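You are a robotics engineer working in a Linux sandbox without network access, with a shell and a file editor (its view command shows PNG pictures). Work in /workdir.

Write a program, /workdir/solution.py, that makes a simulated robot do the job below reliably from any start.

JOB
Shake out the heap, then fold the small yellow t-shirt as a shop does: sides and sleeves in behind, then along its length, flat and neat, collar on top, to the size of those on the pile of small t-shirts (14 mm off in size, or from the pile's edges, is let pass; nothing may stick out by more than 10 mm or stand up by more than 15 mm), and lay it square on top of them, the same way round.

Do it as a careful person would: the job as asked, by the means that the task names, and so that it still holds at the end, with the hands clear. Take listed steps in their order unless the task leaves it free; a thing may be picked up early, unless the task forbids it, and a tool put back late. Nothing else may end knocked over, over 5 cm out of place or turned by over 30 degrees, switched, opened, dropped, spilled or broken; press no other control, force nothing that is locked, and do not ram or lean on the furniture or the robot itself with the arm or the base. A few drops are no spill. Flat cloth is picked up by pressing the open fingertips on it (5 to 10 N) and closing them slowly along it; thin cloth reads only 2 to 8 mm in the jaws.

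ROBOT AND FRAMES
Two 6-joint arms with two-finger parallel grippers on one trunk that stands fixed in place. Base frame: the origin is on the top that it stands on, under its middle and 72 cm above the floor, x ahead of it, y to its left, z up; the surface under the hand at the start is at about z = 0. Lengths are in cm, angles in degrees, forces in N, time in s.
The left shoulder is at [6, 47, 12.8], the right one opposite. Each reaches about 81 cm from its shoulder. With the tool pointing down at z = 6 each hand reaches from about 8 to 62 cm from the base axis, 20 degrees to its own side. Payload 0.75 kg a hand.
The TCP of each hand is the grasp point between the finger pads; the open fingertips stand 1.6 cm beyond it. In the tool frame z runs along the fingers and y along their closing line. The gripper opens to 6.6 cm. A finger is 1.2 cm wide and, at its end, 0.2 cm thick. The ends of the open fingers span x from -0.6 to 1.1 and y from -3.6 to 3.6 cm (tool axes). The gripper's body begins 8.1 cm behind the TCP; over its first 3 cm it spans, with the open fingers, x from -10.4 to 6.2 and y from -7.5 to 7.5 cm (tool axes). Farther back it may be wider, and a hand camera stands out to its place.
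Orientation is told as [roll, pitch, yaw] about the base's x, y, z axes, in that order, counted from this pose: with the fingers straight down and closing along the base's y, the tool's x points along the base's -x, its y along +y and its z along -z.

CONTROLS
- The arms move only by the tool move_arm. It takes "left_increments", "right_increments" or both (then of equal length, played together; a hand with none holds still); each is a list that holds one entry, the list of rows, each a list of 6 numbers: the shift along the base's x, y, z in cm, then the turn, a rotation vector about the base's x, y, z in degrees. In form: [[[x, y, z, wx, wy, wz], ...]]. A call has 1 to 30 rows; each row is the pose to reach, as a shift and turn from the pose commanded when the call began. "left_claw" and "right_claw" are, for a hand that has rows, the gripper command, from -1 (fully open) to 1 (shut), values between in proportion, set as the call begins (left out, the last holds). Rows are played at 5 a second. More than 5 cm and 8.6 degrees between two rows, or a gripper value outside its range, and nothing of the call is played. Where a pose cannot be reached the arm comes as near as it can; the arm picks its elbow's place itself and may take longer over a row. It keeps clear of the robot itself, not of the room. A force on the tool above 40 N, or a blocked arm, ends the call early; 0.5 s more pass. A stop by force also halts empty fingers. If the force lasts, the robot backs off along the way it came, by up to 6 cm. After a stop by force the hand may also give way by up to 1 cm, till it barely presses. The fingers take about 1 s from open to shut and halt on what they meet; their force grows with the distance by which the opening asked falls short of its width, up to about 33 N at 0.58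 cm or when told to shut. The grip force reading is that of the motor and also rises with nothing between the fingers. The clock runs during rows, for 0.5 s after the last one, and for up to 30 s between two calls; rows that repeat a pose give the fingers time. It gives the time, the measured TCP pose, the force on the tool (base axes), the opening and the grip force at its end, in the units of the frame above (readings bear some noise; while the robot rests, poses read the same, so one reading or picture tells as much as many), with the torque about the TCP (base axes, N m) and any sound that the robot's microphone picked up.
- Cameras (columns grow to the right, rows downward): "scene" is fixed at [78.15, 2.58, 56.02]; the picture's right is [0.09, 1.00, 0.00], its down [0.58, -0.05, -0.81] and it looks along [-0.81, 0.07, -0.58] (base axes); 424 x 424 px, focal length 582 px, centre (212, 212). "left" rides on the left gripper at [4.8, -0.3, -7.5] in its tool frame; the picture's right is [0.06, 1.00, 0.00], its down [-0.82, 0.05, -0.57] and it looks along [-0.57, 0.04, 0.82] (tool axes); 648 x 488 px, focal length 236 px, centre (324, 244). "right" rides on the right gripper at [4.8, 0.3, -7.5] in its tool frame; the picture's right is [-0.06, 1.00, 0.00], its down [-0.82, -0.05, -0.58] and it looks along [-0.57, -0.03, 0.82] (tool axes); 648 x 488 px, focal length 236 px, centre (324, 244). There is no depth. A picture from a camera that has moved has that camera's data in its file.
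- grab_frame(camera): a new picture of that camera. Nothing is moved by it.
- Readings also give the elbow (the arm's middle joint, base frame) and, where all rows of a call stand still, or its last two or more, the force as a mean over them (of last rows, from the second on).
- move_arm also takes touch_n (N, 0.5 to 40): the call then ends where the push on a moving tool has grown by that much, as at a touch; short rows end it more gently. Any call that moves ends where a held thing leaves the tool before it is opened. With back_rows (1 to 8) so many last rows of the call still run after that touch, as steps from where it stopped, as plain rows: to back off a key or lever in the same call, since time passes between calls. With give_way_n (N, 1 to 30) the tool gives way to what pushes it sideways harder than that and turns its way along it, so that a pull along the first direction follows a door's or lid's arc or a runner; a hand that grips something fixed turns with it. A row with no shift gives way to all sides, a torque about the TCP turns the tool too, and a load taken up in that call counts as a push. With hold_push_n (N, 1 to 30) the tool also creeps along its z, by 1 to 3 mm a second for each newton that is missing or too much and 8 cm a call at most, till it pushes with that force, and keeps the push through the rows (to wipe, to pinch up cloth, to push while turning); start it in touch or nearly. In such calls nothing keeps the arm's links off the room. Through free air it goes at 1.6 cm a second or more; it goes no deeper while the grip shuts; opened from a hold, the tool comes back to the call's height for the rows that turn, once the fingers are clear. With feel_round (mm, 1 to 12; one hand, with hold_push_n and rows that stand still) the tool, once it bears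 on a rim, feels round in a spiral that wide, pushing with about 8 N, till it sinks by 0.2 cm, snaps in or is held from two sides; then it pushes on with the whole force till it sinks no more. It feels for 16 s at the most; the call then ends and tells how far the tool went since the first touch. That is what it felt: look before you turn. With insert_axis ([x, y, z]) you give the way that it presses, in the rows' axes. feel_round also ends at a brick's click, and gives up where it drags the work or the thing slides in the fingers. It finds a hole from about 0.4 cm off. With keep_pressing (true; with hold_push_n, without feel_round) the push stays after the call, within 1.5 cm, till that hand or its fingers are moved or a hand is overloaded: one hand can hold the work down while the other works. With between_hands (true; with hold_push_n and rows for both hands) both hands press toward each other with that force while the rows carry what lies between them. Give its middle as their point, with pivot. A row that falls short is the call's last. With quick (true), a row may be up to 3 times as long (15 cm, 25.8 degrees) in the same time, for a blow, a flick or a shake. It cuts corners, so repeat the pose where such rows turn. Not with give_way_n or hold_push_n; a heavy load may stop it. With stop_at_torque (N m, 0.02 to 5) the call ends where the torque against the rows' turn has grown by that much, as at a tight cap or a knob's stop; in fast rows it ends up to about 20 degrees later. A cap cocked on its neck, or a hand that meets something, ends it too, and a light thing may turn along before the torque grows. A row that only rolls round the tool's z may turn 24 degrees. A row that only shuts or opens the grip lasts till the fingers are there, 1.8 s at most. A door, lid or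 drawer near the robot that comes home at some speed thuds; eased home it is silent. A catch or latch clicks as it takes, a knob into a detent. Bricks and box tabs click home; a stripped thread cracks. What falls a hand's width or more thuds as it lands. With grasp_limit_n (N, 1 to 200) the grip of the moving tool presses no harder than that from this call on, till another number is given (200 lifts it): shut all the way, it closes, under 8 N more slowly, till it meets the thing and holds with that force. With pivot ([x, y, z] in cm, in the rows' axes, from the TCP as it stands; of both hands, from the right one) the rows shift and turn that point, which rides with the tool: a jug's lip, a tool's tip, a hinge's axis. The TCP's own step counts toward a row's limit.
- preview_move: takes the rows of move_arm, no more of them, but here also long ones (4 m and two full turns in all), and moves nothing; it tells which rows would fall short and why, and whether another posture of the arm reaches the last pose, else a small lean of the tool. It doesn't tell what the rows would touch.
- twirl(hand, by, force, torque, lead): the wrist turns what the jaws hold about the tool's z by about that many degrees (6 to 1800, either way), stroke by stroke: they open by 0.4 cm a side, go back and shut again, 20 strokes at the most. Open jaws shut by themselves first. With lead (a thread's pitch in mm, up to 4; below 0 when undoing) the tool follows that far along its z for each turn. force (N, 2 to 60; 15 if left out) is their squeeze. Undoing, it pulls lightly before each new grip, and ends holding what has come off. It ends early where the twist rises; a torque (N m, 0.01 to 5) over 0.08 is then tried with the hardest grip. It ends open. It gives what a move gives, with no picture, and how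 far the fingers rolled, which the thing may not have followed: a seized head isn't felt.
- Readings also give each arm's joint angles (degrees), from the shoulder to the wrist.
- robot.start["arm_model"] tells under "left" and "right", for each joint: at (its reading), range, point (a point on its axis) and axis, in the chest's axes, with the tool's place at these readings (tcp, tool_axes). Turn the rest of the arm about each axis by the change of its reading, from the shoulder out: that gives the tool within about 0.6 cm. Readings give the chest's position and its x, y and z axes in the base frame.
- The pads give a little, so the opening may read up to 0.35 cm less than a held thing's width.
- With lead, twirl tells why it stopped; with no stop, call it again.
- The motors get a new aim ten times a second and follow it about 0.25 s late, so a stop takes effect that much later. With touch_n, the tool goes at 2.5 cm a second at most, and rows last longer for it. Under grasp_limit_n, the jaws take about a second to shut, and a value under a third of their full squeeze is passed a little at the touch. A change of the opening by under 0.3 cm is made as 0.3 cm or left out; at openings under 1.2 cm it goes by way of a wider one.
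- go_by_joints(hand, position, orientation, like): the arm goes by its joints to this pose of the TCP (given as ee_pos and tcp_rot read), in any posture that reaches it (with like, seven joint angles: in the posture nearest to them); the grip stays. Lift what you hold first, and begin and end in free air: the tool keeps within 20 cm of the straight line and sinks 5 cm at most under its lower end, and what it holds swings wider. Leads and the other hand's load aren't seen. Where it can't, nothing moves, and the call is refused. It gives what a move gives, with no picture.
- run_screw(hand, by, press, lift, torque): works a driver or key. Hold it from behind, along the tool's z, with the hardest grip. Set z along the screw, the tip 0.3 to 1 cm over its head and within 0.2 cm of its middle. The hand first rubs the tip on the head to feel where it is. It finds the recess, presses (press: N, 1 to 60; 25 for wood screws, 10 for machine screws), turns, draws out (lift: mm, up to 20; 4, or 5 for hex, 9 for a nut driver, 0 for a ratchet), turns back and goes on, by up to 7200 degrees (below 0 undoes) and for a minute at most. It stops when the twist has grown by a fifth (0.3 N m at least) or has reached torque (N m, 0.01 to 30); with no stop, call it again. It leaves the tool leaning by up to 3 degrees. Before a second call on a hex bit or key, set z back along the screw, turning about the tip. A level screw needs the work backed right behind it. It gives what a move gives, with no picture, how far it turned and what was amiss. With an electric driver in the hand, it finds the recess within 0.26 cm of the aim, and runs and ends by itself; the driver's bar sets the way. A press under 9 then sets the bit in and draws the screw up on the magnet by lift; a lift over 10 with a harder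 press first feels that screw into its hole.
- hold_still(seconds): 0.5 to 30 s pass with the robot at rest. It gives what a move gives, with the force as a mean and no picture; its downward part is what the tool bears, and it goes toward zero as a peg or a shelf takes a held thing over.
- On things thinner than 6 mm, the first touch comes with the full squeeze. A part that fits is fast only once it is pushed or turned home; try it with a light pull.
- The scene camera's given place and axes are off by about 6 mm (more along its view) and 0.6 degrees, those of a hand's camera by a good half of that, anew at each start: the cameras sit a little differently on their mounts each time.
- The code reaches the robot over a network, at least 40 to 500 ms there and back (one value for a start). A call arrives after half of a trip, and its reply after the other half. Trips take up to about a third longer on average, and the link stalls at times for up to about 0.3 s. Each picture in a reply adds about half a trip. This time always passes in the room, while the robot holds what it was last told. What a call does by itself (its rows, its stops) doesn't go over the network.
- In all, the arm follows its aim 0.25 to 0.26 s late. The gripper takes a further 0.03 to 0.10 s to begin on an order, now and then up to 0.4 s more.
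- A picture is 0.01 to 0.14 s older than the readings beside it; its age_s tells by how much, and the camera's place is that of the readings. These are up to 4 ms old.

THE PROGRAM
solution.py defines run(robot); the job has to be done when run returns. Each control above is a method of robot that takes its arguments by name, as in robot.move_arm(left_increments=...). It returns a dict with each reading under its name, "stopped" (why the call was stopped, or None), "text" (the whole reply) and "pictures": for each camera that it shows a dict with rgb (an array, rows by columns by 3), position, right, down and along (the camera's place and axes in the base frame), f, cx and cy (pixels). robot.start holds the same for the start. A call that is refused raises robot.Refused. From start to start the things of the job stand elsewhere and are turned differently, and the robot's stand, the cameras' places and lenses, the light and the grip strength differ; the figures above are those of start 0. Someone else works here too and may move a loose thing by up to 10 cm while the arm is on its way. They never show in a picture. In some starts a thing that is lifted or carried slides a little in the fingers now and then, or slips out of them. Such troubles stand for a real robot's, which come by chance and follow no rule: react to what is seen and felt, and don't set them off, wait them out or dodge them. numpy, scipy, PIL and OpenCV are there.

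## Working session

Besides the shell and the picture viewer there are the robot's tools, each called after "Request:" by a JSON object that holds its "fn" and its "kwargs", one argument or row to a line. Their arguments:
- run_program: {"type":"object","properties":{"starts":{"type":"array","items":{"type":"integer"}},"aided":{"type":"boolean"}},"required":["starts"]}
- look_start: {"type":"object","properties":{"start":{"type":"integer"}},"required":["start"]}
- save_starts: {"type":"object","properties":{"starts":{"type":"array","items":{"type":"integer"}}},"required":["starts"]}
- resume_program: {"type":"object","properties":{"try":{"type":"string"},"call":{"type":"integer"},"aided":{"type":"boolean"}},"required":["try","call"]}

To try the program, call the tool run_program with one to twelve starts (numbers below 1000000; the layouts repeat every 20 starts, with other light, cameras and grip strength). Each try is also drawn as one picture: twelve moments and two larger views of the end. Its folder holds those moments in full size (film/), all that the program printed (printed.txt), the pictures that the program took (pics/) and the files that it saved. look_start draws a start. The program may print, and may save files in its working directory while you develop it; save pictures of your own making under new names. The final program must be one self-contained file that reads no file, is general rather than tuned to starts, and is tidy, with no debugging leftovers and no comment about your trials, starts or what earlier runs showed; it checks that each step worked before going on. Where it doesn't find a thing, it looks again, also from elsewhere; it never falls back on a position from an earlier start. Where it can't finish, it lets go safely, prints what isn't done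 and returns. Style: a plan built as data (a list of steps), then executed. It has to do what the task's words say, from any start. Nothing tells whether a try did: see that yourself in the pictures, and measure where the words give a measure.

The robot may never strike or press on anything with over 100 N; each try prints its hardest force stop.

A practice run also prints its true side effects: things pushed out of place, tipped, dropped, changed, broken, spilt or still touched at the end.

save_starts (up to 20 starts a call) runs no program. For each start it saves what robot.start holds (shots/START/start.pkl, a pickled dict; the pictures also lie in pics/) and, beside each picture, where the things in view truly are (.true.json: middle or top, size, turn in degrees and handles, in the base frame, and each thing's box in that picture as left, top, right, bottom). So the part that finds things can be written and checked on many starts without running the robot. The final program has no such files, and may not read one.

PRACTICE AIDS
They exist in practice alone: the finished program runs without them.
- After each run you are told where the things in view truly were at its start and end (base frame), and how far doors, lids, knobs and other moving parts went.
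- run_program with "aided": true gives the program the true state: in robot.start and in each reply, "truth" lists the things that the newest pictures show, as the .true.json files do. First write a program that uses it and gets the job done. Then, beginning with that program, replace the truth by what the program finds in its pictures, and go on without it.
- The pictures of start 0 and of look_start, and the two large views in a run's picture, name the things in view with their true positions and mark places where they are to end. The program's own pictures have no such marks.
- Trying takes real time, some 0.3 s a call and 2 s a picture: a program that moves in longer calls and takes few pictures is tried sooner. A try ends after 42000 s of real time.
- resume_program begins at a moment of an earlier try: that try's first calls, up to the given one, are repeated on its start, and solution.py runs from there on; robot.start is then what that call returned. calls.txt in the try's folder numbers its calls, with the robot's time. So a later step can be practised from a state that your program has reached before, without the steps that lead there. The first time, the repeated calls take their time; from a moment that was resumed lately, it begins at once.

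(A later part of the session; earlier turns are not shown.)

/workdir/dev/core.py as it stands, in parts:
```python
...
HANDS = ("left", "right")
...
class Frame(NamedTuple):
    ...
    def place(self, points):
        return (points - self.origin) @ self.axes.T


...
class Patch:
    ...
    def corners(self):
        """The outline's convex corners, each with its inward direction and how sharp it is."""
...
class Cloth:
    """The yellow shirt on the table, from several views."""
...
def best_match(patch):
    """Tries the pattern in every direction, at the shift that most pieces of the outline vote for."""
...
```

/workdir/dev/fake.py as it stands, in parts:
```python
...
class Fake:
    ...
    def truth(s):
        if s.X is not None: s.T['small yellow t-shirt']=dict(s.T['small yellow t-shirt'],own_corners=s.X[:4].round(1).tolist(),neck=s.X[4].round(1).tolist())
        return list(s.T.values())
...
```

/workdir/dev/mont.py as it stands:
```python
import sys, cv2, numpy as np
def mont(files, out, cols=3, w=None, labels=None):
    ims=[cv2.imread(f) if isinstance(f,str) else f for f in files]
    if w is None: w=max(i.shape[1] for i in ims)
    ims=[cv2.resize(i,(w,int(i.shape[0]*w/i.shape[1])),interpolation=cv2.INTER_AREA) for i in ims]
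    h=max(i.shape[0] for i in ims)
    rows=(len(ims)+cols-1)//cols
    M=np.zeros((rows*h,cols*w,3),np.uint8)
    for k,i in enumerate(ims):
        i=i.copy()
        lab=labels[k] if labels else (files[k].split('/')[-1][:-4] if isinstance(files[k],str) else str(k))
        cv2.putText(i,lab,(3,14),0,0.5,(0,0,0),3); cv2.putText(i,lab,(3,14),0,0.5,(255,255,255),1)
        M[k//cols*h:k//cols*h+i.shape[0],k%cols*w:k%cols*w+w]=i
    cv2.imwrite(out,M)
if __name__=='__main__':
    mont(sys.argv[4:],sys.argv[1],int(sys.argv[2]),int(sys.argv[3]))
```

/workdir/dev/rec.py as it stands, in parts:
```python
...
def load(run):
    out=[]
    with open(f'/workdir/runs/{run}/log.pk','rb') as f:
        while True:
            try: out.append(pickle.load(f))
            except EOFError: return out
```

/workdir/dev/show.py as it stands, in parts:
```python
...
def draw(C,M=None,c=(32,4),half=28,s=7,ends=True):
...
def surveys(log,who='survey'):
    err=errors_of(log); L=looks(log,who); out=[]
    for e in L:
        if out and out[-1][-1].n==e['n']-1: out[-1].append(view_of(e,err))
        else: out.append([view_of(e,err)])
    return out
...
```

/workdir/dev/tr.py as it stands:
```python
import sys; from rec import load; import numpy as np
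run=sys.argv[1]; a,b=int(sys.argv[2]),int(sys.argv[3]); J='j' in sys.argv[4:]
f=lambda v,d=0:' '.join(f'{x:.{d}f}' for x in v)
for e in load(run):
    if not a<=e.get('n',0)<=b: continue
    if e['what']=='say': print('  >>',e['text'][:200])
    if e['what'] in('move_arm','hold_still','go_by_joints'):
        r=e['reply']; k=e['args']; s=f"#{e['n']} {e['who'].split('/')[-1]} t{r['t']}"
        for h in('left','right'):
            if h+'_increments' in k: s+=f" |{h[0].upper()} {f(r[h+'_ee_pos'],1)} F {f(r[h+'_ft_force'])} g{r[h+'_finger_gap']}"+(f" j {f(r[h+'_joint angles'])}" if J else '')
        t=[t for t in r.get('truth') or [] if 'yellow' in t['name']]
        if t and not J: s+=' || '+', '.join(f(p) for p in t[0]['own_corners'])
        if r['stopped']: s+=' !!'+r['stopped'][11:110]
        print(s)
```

View /workdir/view/a.jpg

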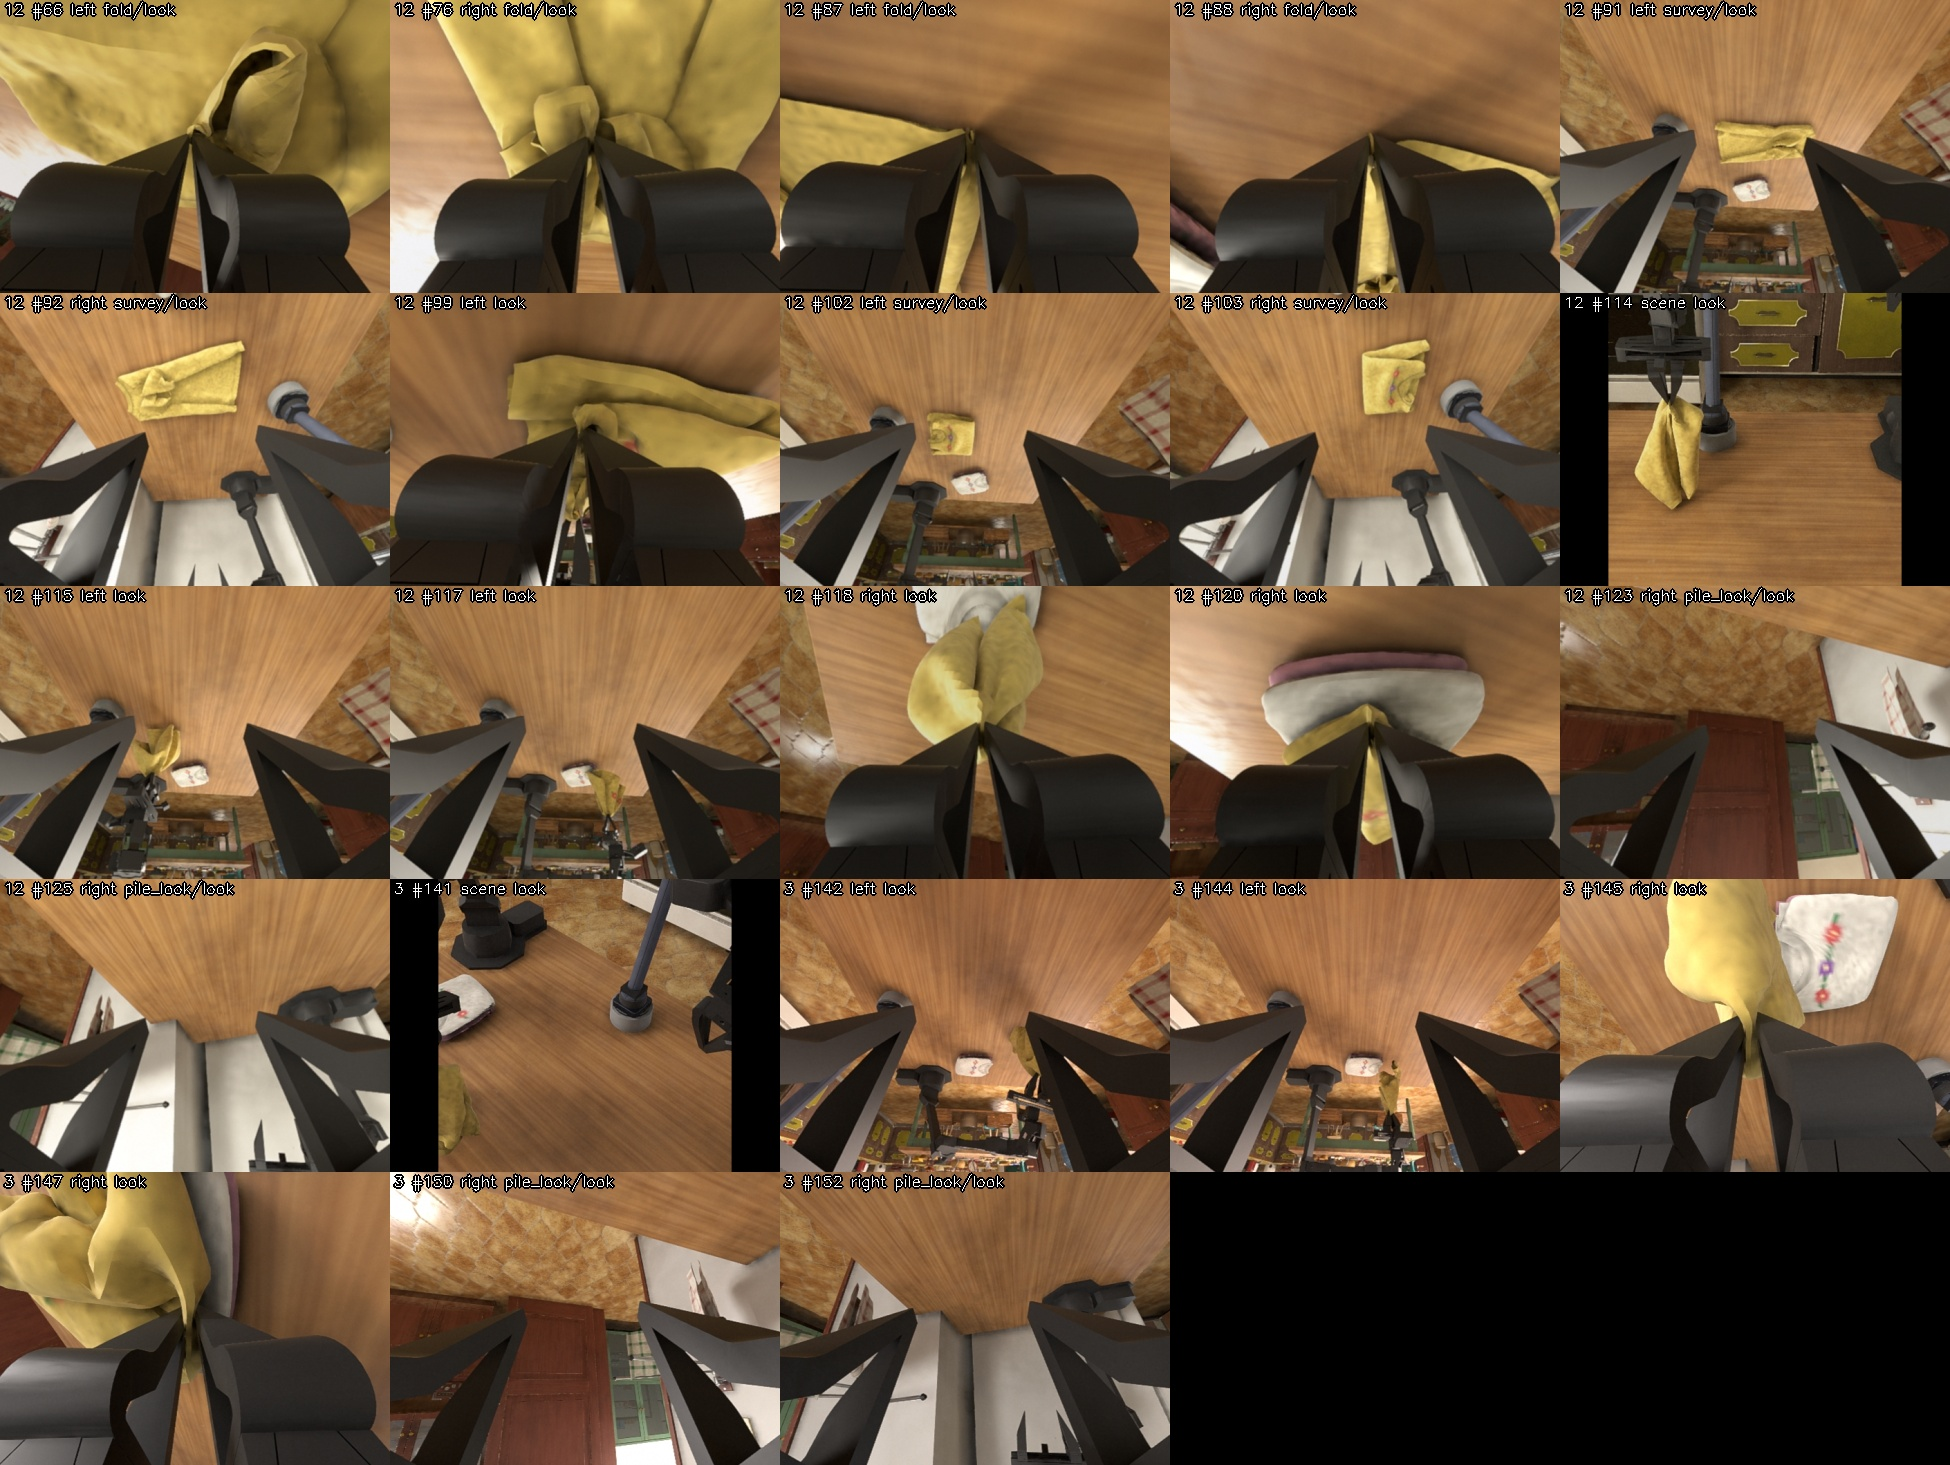

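```bash
cd /workdir/dev; export OMP_NUM_THREADS=1; ls ../runs/006_start12/film; python3 -c "
import cv2
from mont import mont
I=[cv2.imread(f'/workdir/runs/006_start{n}/film.png') for n in (12,3)]
print(I[0].shape)
mont([i[int(i.shape[0]*.5):] for i in I],'/workdir/view/a.jpg',1,1300)"; python3 tr.py 006_start12 80 121; python3 tr.py 006_start4 88 125 | grep -v park
```

```text
00_0s.png
01_22s.png
02_34s.png
03_49s.png
04_69s.png
05_87s.png
06_99s.png
07_118s.png
08_141s.png
09_177s.png
10_198s.png
11_229s.png
(1000, 1280, 3)
#81 go t145.6 |L 17.1 1.2 5.7 F 1 -2 4 g2.56 |R 16.0 -13.6 5.8 F -1 1 5 g2.59 || 16 -14 2, 15 0 1, 40 -4 2, 39 -10 2
  >> aim left [16.3  0.6  0. ] [ 0.3 -0.1  0. ] 0.08
  >> aim right [ 16.4 -14.3   0. ] [0.2 0.2 0. ] 0.12
#84 take t148.5 |L 17.0 0.7 2.4 F 3 -4 13 g2.59 |R 16.1 -12.9 2.1 F -1 -0 12 g2.62 || 16 -14 2, 15 -0 0, 40 -4 2, 39 -10 2
#85 take t155.0 |L 17.0 0.7 2.4 F 0 -2 10 g0.51 |R 16.3 -13.0 2.1 F 0 -0 10 g0.29 || 16 -14 2, 15 -0 1, 40 -4 2, 39 -10 2
#86 go t157.1 |L 16.2 3.1 2.2 F 3 -13 2 g0.48 |R 16.0 -13.9 2.5 F -3 -9 0 g0.29 || 16 -15 3, 15 2 1, 39 -4 2, 39 -10 2
#89 let_go t161.3 |L 16.0 3.9 10.2 F 0 0 -7 g2.56 |R 16.2 -14.1 10.8 F 0 1 -6 g2.59 || 15 -14 2, 15 1 2, 39 -4 2, 39 -10 2
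  >> folded [(1, 'h'), (-1, 'h')]
#90 park t163.6 |L 26.1 29.1 40.9 F -6 2 -11 g6.56 |R 27.1 -19.7 41.3 F -6 -6 -13 g6.59 || 15 -14 2, 15 1 2, 39 -4 2, 39 -10 2
  >> strip [-9.17845736 -0.13779047] [10.39721003 35.35988465]
#93 go t167.7 |L 45.2 4.1 4.9 F -11 9 1 g3.17 |R 45.6 -10.0 4.8 F -9 -8 2 g3.2 || 15 -14 2, 15 1 2, 39 -4 2, 39 -10 2
  >> aim left [45.2  2.6  0. ] [-0.4 -0.2  0. ] 0.07
  >> aim right [46.3 -9.9  0. ] [-0.3  0.2  0. ] 0.13
#96 take t170.8 |L 45.5 3.8 2.9 F 3 -1 5 g3.17 |R 46.5 -9.1 2.3 F 2 1 4 g3.2 || 15 -14 2, 15 1 2, 39 -4 2, 39 -10 2
#97 take t177.2 |L 45.4 3.2 2.6 F -5 5 9 g0.35 |R 46.5 -9.1 1.7 F -7 -7 10 g0.26 || 16 -14 2, 16 1 1, 40 -4 2, 39 -10 2
#98 go t181.5 |L 16.8 1.4 3.2 F 0 2 5 g0.35 |R 16.8 -12.0 4.2 F 1 1 5 g0.22 || 13 -14 2, 13 1 2, 22 -7 1, 22 -12 1
#100 let_go t185.0 |L 14.4 3.3 10.2 F -1 -0 -7 g3.26 |R 14.3 -14.7 11.8 F -2 1 -6 g3.23 || 12 -14 2, 13 2 1, 22 -6 1, 22 -12 1
#101 park t187.2 |L 27.1 29.1 40.8 F -7 3 -10 g6.59 |R 27.2 -19.8 41.5 F -7 -6 -12 g6.59 || 12 -14 2, 13 2 1, 22 -6 1, 22 -12 1
#104 pile_look t190.8 |R 52.8 -24.8 36.9 F -11 -6 -8 g6.59 || 12 -14 2, 13 2 1, 22 -6 1, 22 -12 1
#106 pile_look t193.6 |R 35.2 -5.4 34.9 F -10 -9 -11 g6.59 || 12 -14 2, 13 2 1, 22 -6 1, 22 -12 1
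#108 park t195.9 |L 27.2 29.0 40.9 F -3 1 -6 g6.59 |R 27.9 -19.4 40.9 F 0 1 -6 g6.59 || 12 -14 2, 13 2 1, 22 -6 1, 22 -12 1
  >> package [-8.5629265  20.19815422] [11.25218304 38.42865206]
#109 go t198.3 |L 27.2 29.0 40.9 F -4 1 -5 g6.59 |R 26.9 -2.2 6.2 F 0 1 4 g4.51 || 12 -14 2, 13 2 1, 22 -6 1, 22 -12 1
  >> aim right [26.7 -4.2  0. ] [0. 0. 0.] 0.08
#111 take t200.5 |R 26.6 -3.8 2.6 F 3 7 1 g4.51 || 12 -14 2, 13 2 1, 22 -6 1, 22 -12 1
#112 take t203.2 |R 26.6 -3.6 2.1 F -3 -5 10 g0.29 || 13 -14 2, 13 2 1, 22 -6 1, 23 -11 1
#113 go t206.2 |R 16.9 -4.1 21.8 F 0 3 -6 g0.29 || 22 -8 0, 19 -2 1, 18 -7 14, 16 -10 1
#116 go t213.9 |R 41.0 -28.6 23.8 F -9 -6 -5 g0.29 || 30 -27 4, 34 -31 4, 39 -29 16, 35 -25 4
#119 go t219.5 |R 22.3 -34.5 7.0 F 4 4 6 g0.29 || 30 -27 4, 34 -31 4, 29 -32 5, 36 -25 4
#121 let_go t223.3 |R 20.1 -35.9 14.5 F 2 -0 -6 g4.99 || 30 -27 4, 34 -31 4, 29 -32 5, 36 -25 4
  >> aim left [39.7  1.1  0. ] [0. 0. 0.] 0.07
  >> aim right [ 37.9 -11.4   0. ] [-0.2  0.4  0. ] 0.06
#90 take t123.5 |L 39.4 1.6 2.0 F 2 -2 5 g3.2 |R 37.8 -12.4 2.4 F -5 -3 4 g3.2 || 10 -11 0, 14 5 1, 34 -3 3, 32 -9 1
#91 take t125.7 |L 39.2 1.3 1.9 F -5 6 9 g0.23 |R 37.9 -12.1 2.4 F -6 -4 4 g0.0 || 10 -11 1, 14 5 1, 34 -4 3, 33 -9 1
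  >> setback length the cloth is not in the fingers
#92 let_go t128.3 |L 39.0 2.3 8.3 F -2 2 -6 g3.02 |R 37.2 -15.0 9.2 F 6 5 -5 g3.0 || 10 -11 0, 14 5 1, 34 -3 3, 33 -9 1
  >> strip [-10.28500009   0.58006397] [ 9.73861162 31.12495279]
#96 go t132.6 |L 38.8 2.5 4.5 F -10 10 2 g3.2 |R 37.9 -13.0 5.8 F -6 -4 2 g3.2 || 10 -11 0, 14 5 1, 34 -3 3, 33 -9 1
  >> aim left [40.  1.  0.] [0. 0. 0.] 0.09
  >> aim right [ 38.1 -11.4   0. ] [0.  0.3 0. ] 0.12
#99 take t134.1 |L 39.6 1.5 1.9 F -10 11 5 g3.2 |R 38.1 -12.1 2.4 F 2 1 4 g3.2 || 10 -11 0, 14 5 1, 34 -4 3, 33 -9 1
#100 take t136.1 |L 39.8 0.9 1.8 F -10 12 9 g0.23 |R 38.2 -12.1 2.2 F -0 -3 9 g0.0 || 10 -11 1, 14 5 1, 34 -4 3, 33 -9 1
  >> setback length the cloth is not in the fingers
#101 let_go t138.5 |L 39.9 3.0 7.5 F 1 -0 -6 g3.02 |R 37.0 -14.6 9.0 F 0 1 -7 g3.0 || 10 -11 1, 14 5 1, 34 -4 3, 33 -9 1
#108 pile_look t144.2 |R 51.8 -55.2 35.0 F -11 0 -8 g6.6 || 10 -11 1, 14 5 1, 34 -4 3, 33 -9 1
#110 pile_look t145.9 |R 45.8 -29.4 34.9 F -8 -3 -8 g6.6 || 10 -11 1, 14 5 1, 34 -4 3, 33 -9 1
  >> package [-10.18720568   0.79148042] [ 9.77709102 30.84232962]
#113 go t149.3 |L 27.1 29.1 40.8 F 2 -0 -3 g6.6 |R 39.6 -5.8 6.4 F 2 1 4 g5.5 || 10 -11 1, 14 5 1, 34 -4 3, 33 -9 1
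  >> aim right [39.8 -5.3  0. ] [ 0.  -0.1  0. ] 0.08
#115 take t150.6 |R 39.3 -6.1 3.0 F 0 1 5 g5.5 || 10 -11 1, 14 5 1, 34 -4 3, 33 -10 2
#116 take t152.4 |R 39.4 -6.1 2.3 F 2 1 4 g0.0 || 10 -11 0, 14 5 1, 34 -4 3, 33 -10 2
  >> setback transfer the cloth is not in the fingers
#117 let_go t154.8 |R 39.2 -6.3 9.1 F 2 2 -6 g3.0 || 10 -11 0, 14 5 1, 34 -4 3, 33 -10 2
  >> package [-10.35054706   0.95273122] [ 9.72539166 31.01009256]
#121 go t158.9 |L 27.1 29.1 40.9 F 1 -0 -0 g6.6 |R 39.0 -6.3 6.7 F 1 2 3 g4.5 || 10 -11 0, 14 5 1, 34 -4 3, 33 -10 2
  >> aim right [39.6 -5.5  0. ] [ 0.2 -0.1  0. ] 0.08
#123 take t160.1 |R 39.4 -6.1 2.9 F 1 1 4 g4.5 || 10 -11 0, 14 5 1, 34 -4 3, 33 -10 2
#124 take t161.9 |R 39.5 -6.2 2.1 F 1 1 4 g0.0 || 10 -11 0, 14 5 1, 34 -4 3, 33 -10 2
  >> setback transfer the cloth is not in the fingers
#125 let_go t164.3 |R 39.2 -6.4 8.9 F 2 2 -6 g3.0 || 10 -11 0, 14 5 1, 34 -5 3, 32 -10 1
```

View /workdir/view/a.jpg

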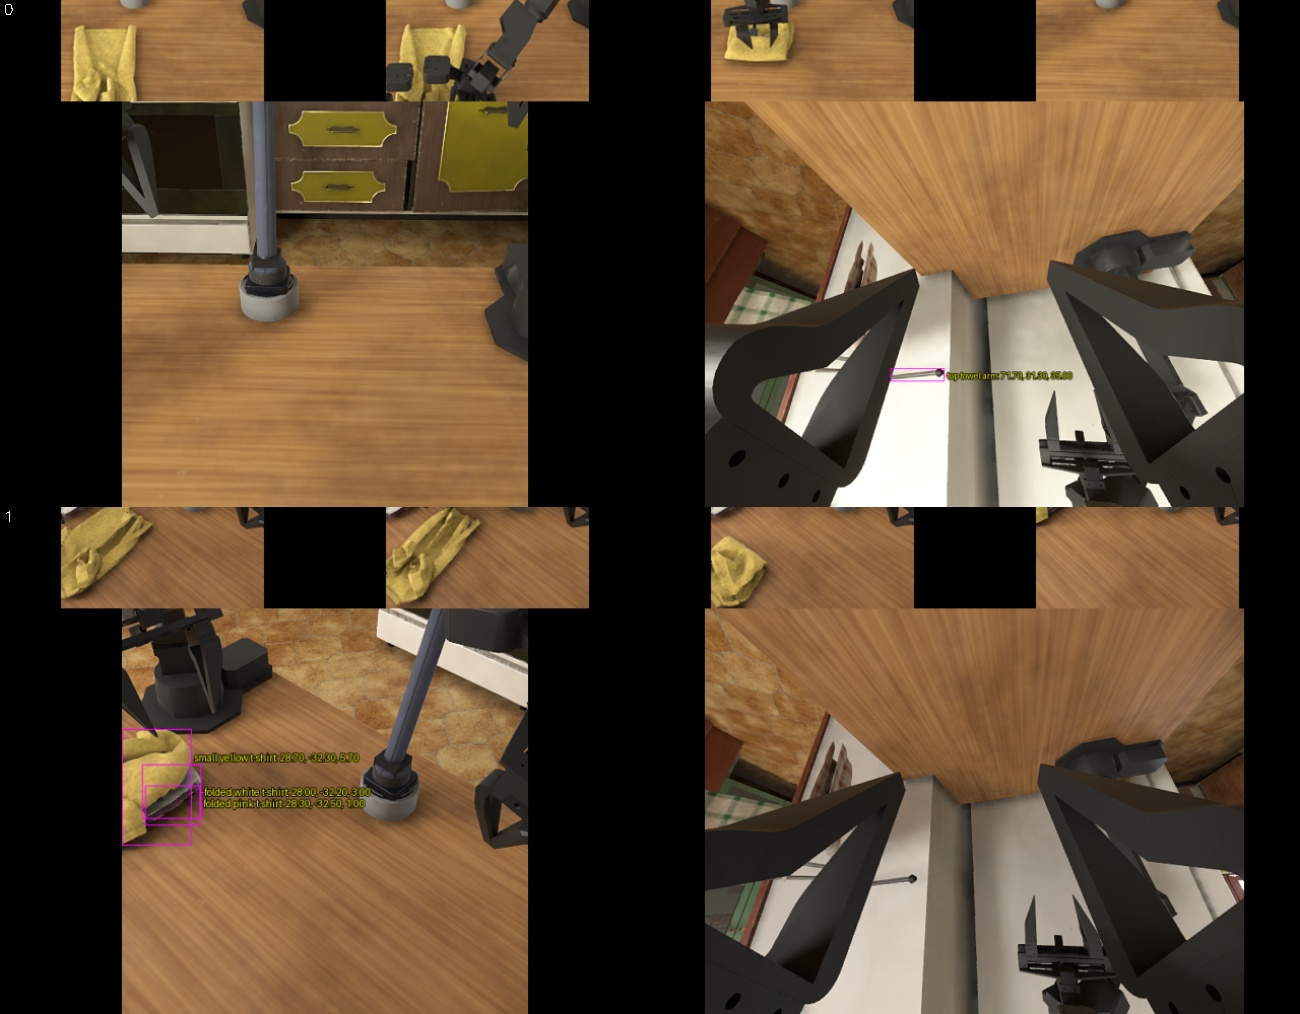

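```bash
cd /workdir/dev; export OMP_NUM_THREADS=1; for n in 6 15 12 4 17 0; do grep '>> stretch' ../runs/006_start$n/trace.txt | head -7 | awk '{printf "%s:%s ",$3,$5}'; echo; done; cat > t2.py <<'E'
from show import *
ims=[];labs=[]
for n in (0,3,4,6,15,1,12,17,2,5,9,10):
    log=load(f'006_start{n}'); o=[]; last=None
    for i,e in enumerate(log):
        if e['what']=='move_arm':
            if 'hold_push_n' in e['args']:
                nxt=next((x['text'] for x in log[i:] if x['what']=='say' and x['text'][:3] in('did','set','fol','pac')),'end').split()
                r=e['reply']; o.append((nxt[0][:3] if nxt[0]!='did' else nxt[1][:3])+f" {r['t']-last['t']:.0f}s "+'/'.join(f"{r[h+'_finger_gap']*100:.0f}@{r[h+'_ft_force'][2]:.0f}" for h in HANDS if h+'_increments' in e['args']))
            last=e['reply']
    print(n,'; '.join(o))
    for V in surveys(log):
        if (n,V[0].n) in((0,58),(12,41),(12,59),(4,42),(0,90),(12,102)):
            C=Cloth(V); M=best_match(C.patch); F=M.frame; c=C.patch.centre
            ims.append(draw(C,M,c,22,14,False)); labs.append(f'{n} {V[0].n}')
            print('   ',V[0].truth['top_z'],np.round(F.place(np.array(V[0].truth['own_corners']+[V[0].truth['neck']])),1).tolist(),[np.round(F.place(k.point),1).tolist() for k in C.patch.corners()])
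mont(ims,'/workdir/view/a.jpg',3,560,labs)
E
python3 t2.py
```

```text
22.0:0.37 25.0:0.66 28.0:1.07 
23.8:0.14 26.8:0.44 29.8:0.76 31.0:0.66 34.0:1.05 37.0:2.0 
23.4:0.31 26.4:0.65 29.4:0.92 
23.3:0.27 26.3:0.71 29.3:1.1 
21.9:0.82 24.9:0.66 27.9:1.04 30.9:0.67 33.9:0.86 36.9:0.51 37:0.49 
23.7:0.49 26.7:0.46 29.7:0.25 32.7:0.23 35.7:0.46 37:0.46 
0 (2, 6s 32@9/36@9; hem 6s 32@9/58@9; sho 6s 40@9/32@10; fol 6s 32@11; fol 6s 36@10; fol 6s 40@11/47@10; set 6s 18@10/61@8; pac 6s 40@11/43@9; end 6s 68@9
    2.1 [[-12.0, 35.0], [13.1, 34.3], [18.6, 11.9], [-19.4, 9.3], [0.6, 1.8]] [[-12.9, 34.2], [-16.8, 15.2], [-20.0, 9.1], [-4.0, 0.8], [4.2, 0.2], [19.3, 12.5], [13.0, 33.8]]
    2.9 [[-9.5, 35.1], [5.9, 34.9], [-1.7, 13.2], [-2.4, 10.5], [-1.3, 1.9]] [[-12.4, 34.5], [-10.5, 3.1], [-5.6, 0.6], [3.1, 0.6], [5.2, 34.9]]
3 set 2s 29@10/0@10; (2, 2s 28@11/31@11; hem 6s 24@8/41@10; sho 2s 21@10/20@9; pul 2s 45@10; pul 6s 52@10; fol 2s 18@10/32@9; fol 6s 68@10; fol 6s 52@9; pac 6s 36@11/40@11; end 3s 44@9
4 (2, 6s 30@9/38@9; hem 6s 30@10/28@9; pul 6s 65@10/50@10; pul 2s 40@9; fol 6s 28@10/38@10; fol 6s 45@9/38@11; set 2s 23@9/0@4; set 2s 23@9/0@9; set 2s 0@4; set 2s 0@4
    3.3 [[-12.8, 35.0], [12.6, 35.4], [14.2, 12.1], [-10.8, 11.0], [0.7, 2.0]] [[-12.7, 35.0], [-16.1, 14.6], [-14.1, 5.4], [-3.3, 0.2], [4.2, 0.2], [15.9, 12.6], [12.4, 34.4]]
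6 (2, 6s 18@12/40@10; hem 6s 20@10/48@10; sho 6s 38@10/36@10; sho 2s 28@10/32@10; hem 2s 32@10/32@11; set 6s 56@10/68@9
15 (2, 6s 31@9/37@9; hem 6s 71@10/37@10; (1, 3s 27@11/58@10; sho 6s 41@10/37@10
1 (2, 2s 32@10/29@10; hem 6s 41@9/26@9; hem 6s 41@10/32@10; hem 6s 58@11/61@10; sho 6s 38@9/20@10
12 (2, 3s 26@9/26@12; hem 6s 32@10/29@11; pul 2s 32@11; pul 6s 64@10; fol 2s 16@9; fol 2s 35@8; fol 6s 51@10/29@10; pac 6s 35@9/26@10; end 3s 29@10
    2.6 [[-13.3, 34.0], [12.0, 34.6], [18.0, 11.4], [-10.7, 11.2], [0.7, 0.9]] [[-12.9, 34.3], [-16.8, 14.8], [-13.1, 4.5], [-4.1, 0.3], [4.5, -0.1], [18.1, 12.5], [12.0, 34.8]]
    2.1 [[-13.5, 33.9], [12.4, 34.0], [20.2, 7.7], [-11.1, 12.5], [-0.4, 1.6]] [[-12.9, 34.4], [-16.9, 16.0], [-13.9, 6.3], [-4.9, 1.0], [4.0, 0.2], [20.9, 8.0], [17.0, 15.3], [12.6, 33.7]]
    4.8 [[-5.6, 34.5], [9.8, 34.6], [2.1, 25.4], [-3.0, 24.5], [4.5, 33.0]] [[-6.7, 34.5], [-4.2, 18.8], [12.3, 20.2], [11.9, 34.8]]
17 (2, 6s 9@9/14@10; (0, 6s 45@9/59@8; any 2s 27@8/29@10; sho 6s 22@9/34@9; (1, 6s 40@8/31@10
2 (2, 6s 39@8/30@9; hem 6s 46@10/23@9; sho 3s 28@9/30@10; pul 6s 46@10/39@11; hem 6s 30@9/62@8
5 set 6s 0@9/41@11; (2, 6s 52@9/26@10; set 6s 64@10/64@10; hem 6s 29@10/29@9; (1, 6s 43@10/41@10
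9 (2, 6s 33@9/36@10; hem 6s 54@8/60@10; hem 3s 51@9/36@9; pul 7s 42@11/54@9; pul 6s 36@10/57@10
10 (0, 4s 13@3/31@10; hem 2s 26@10/35@10; pul 3s 42@9/57@10; hem 6s 26@10/62@9; pul 6s 37@9/66@9
```

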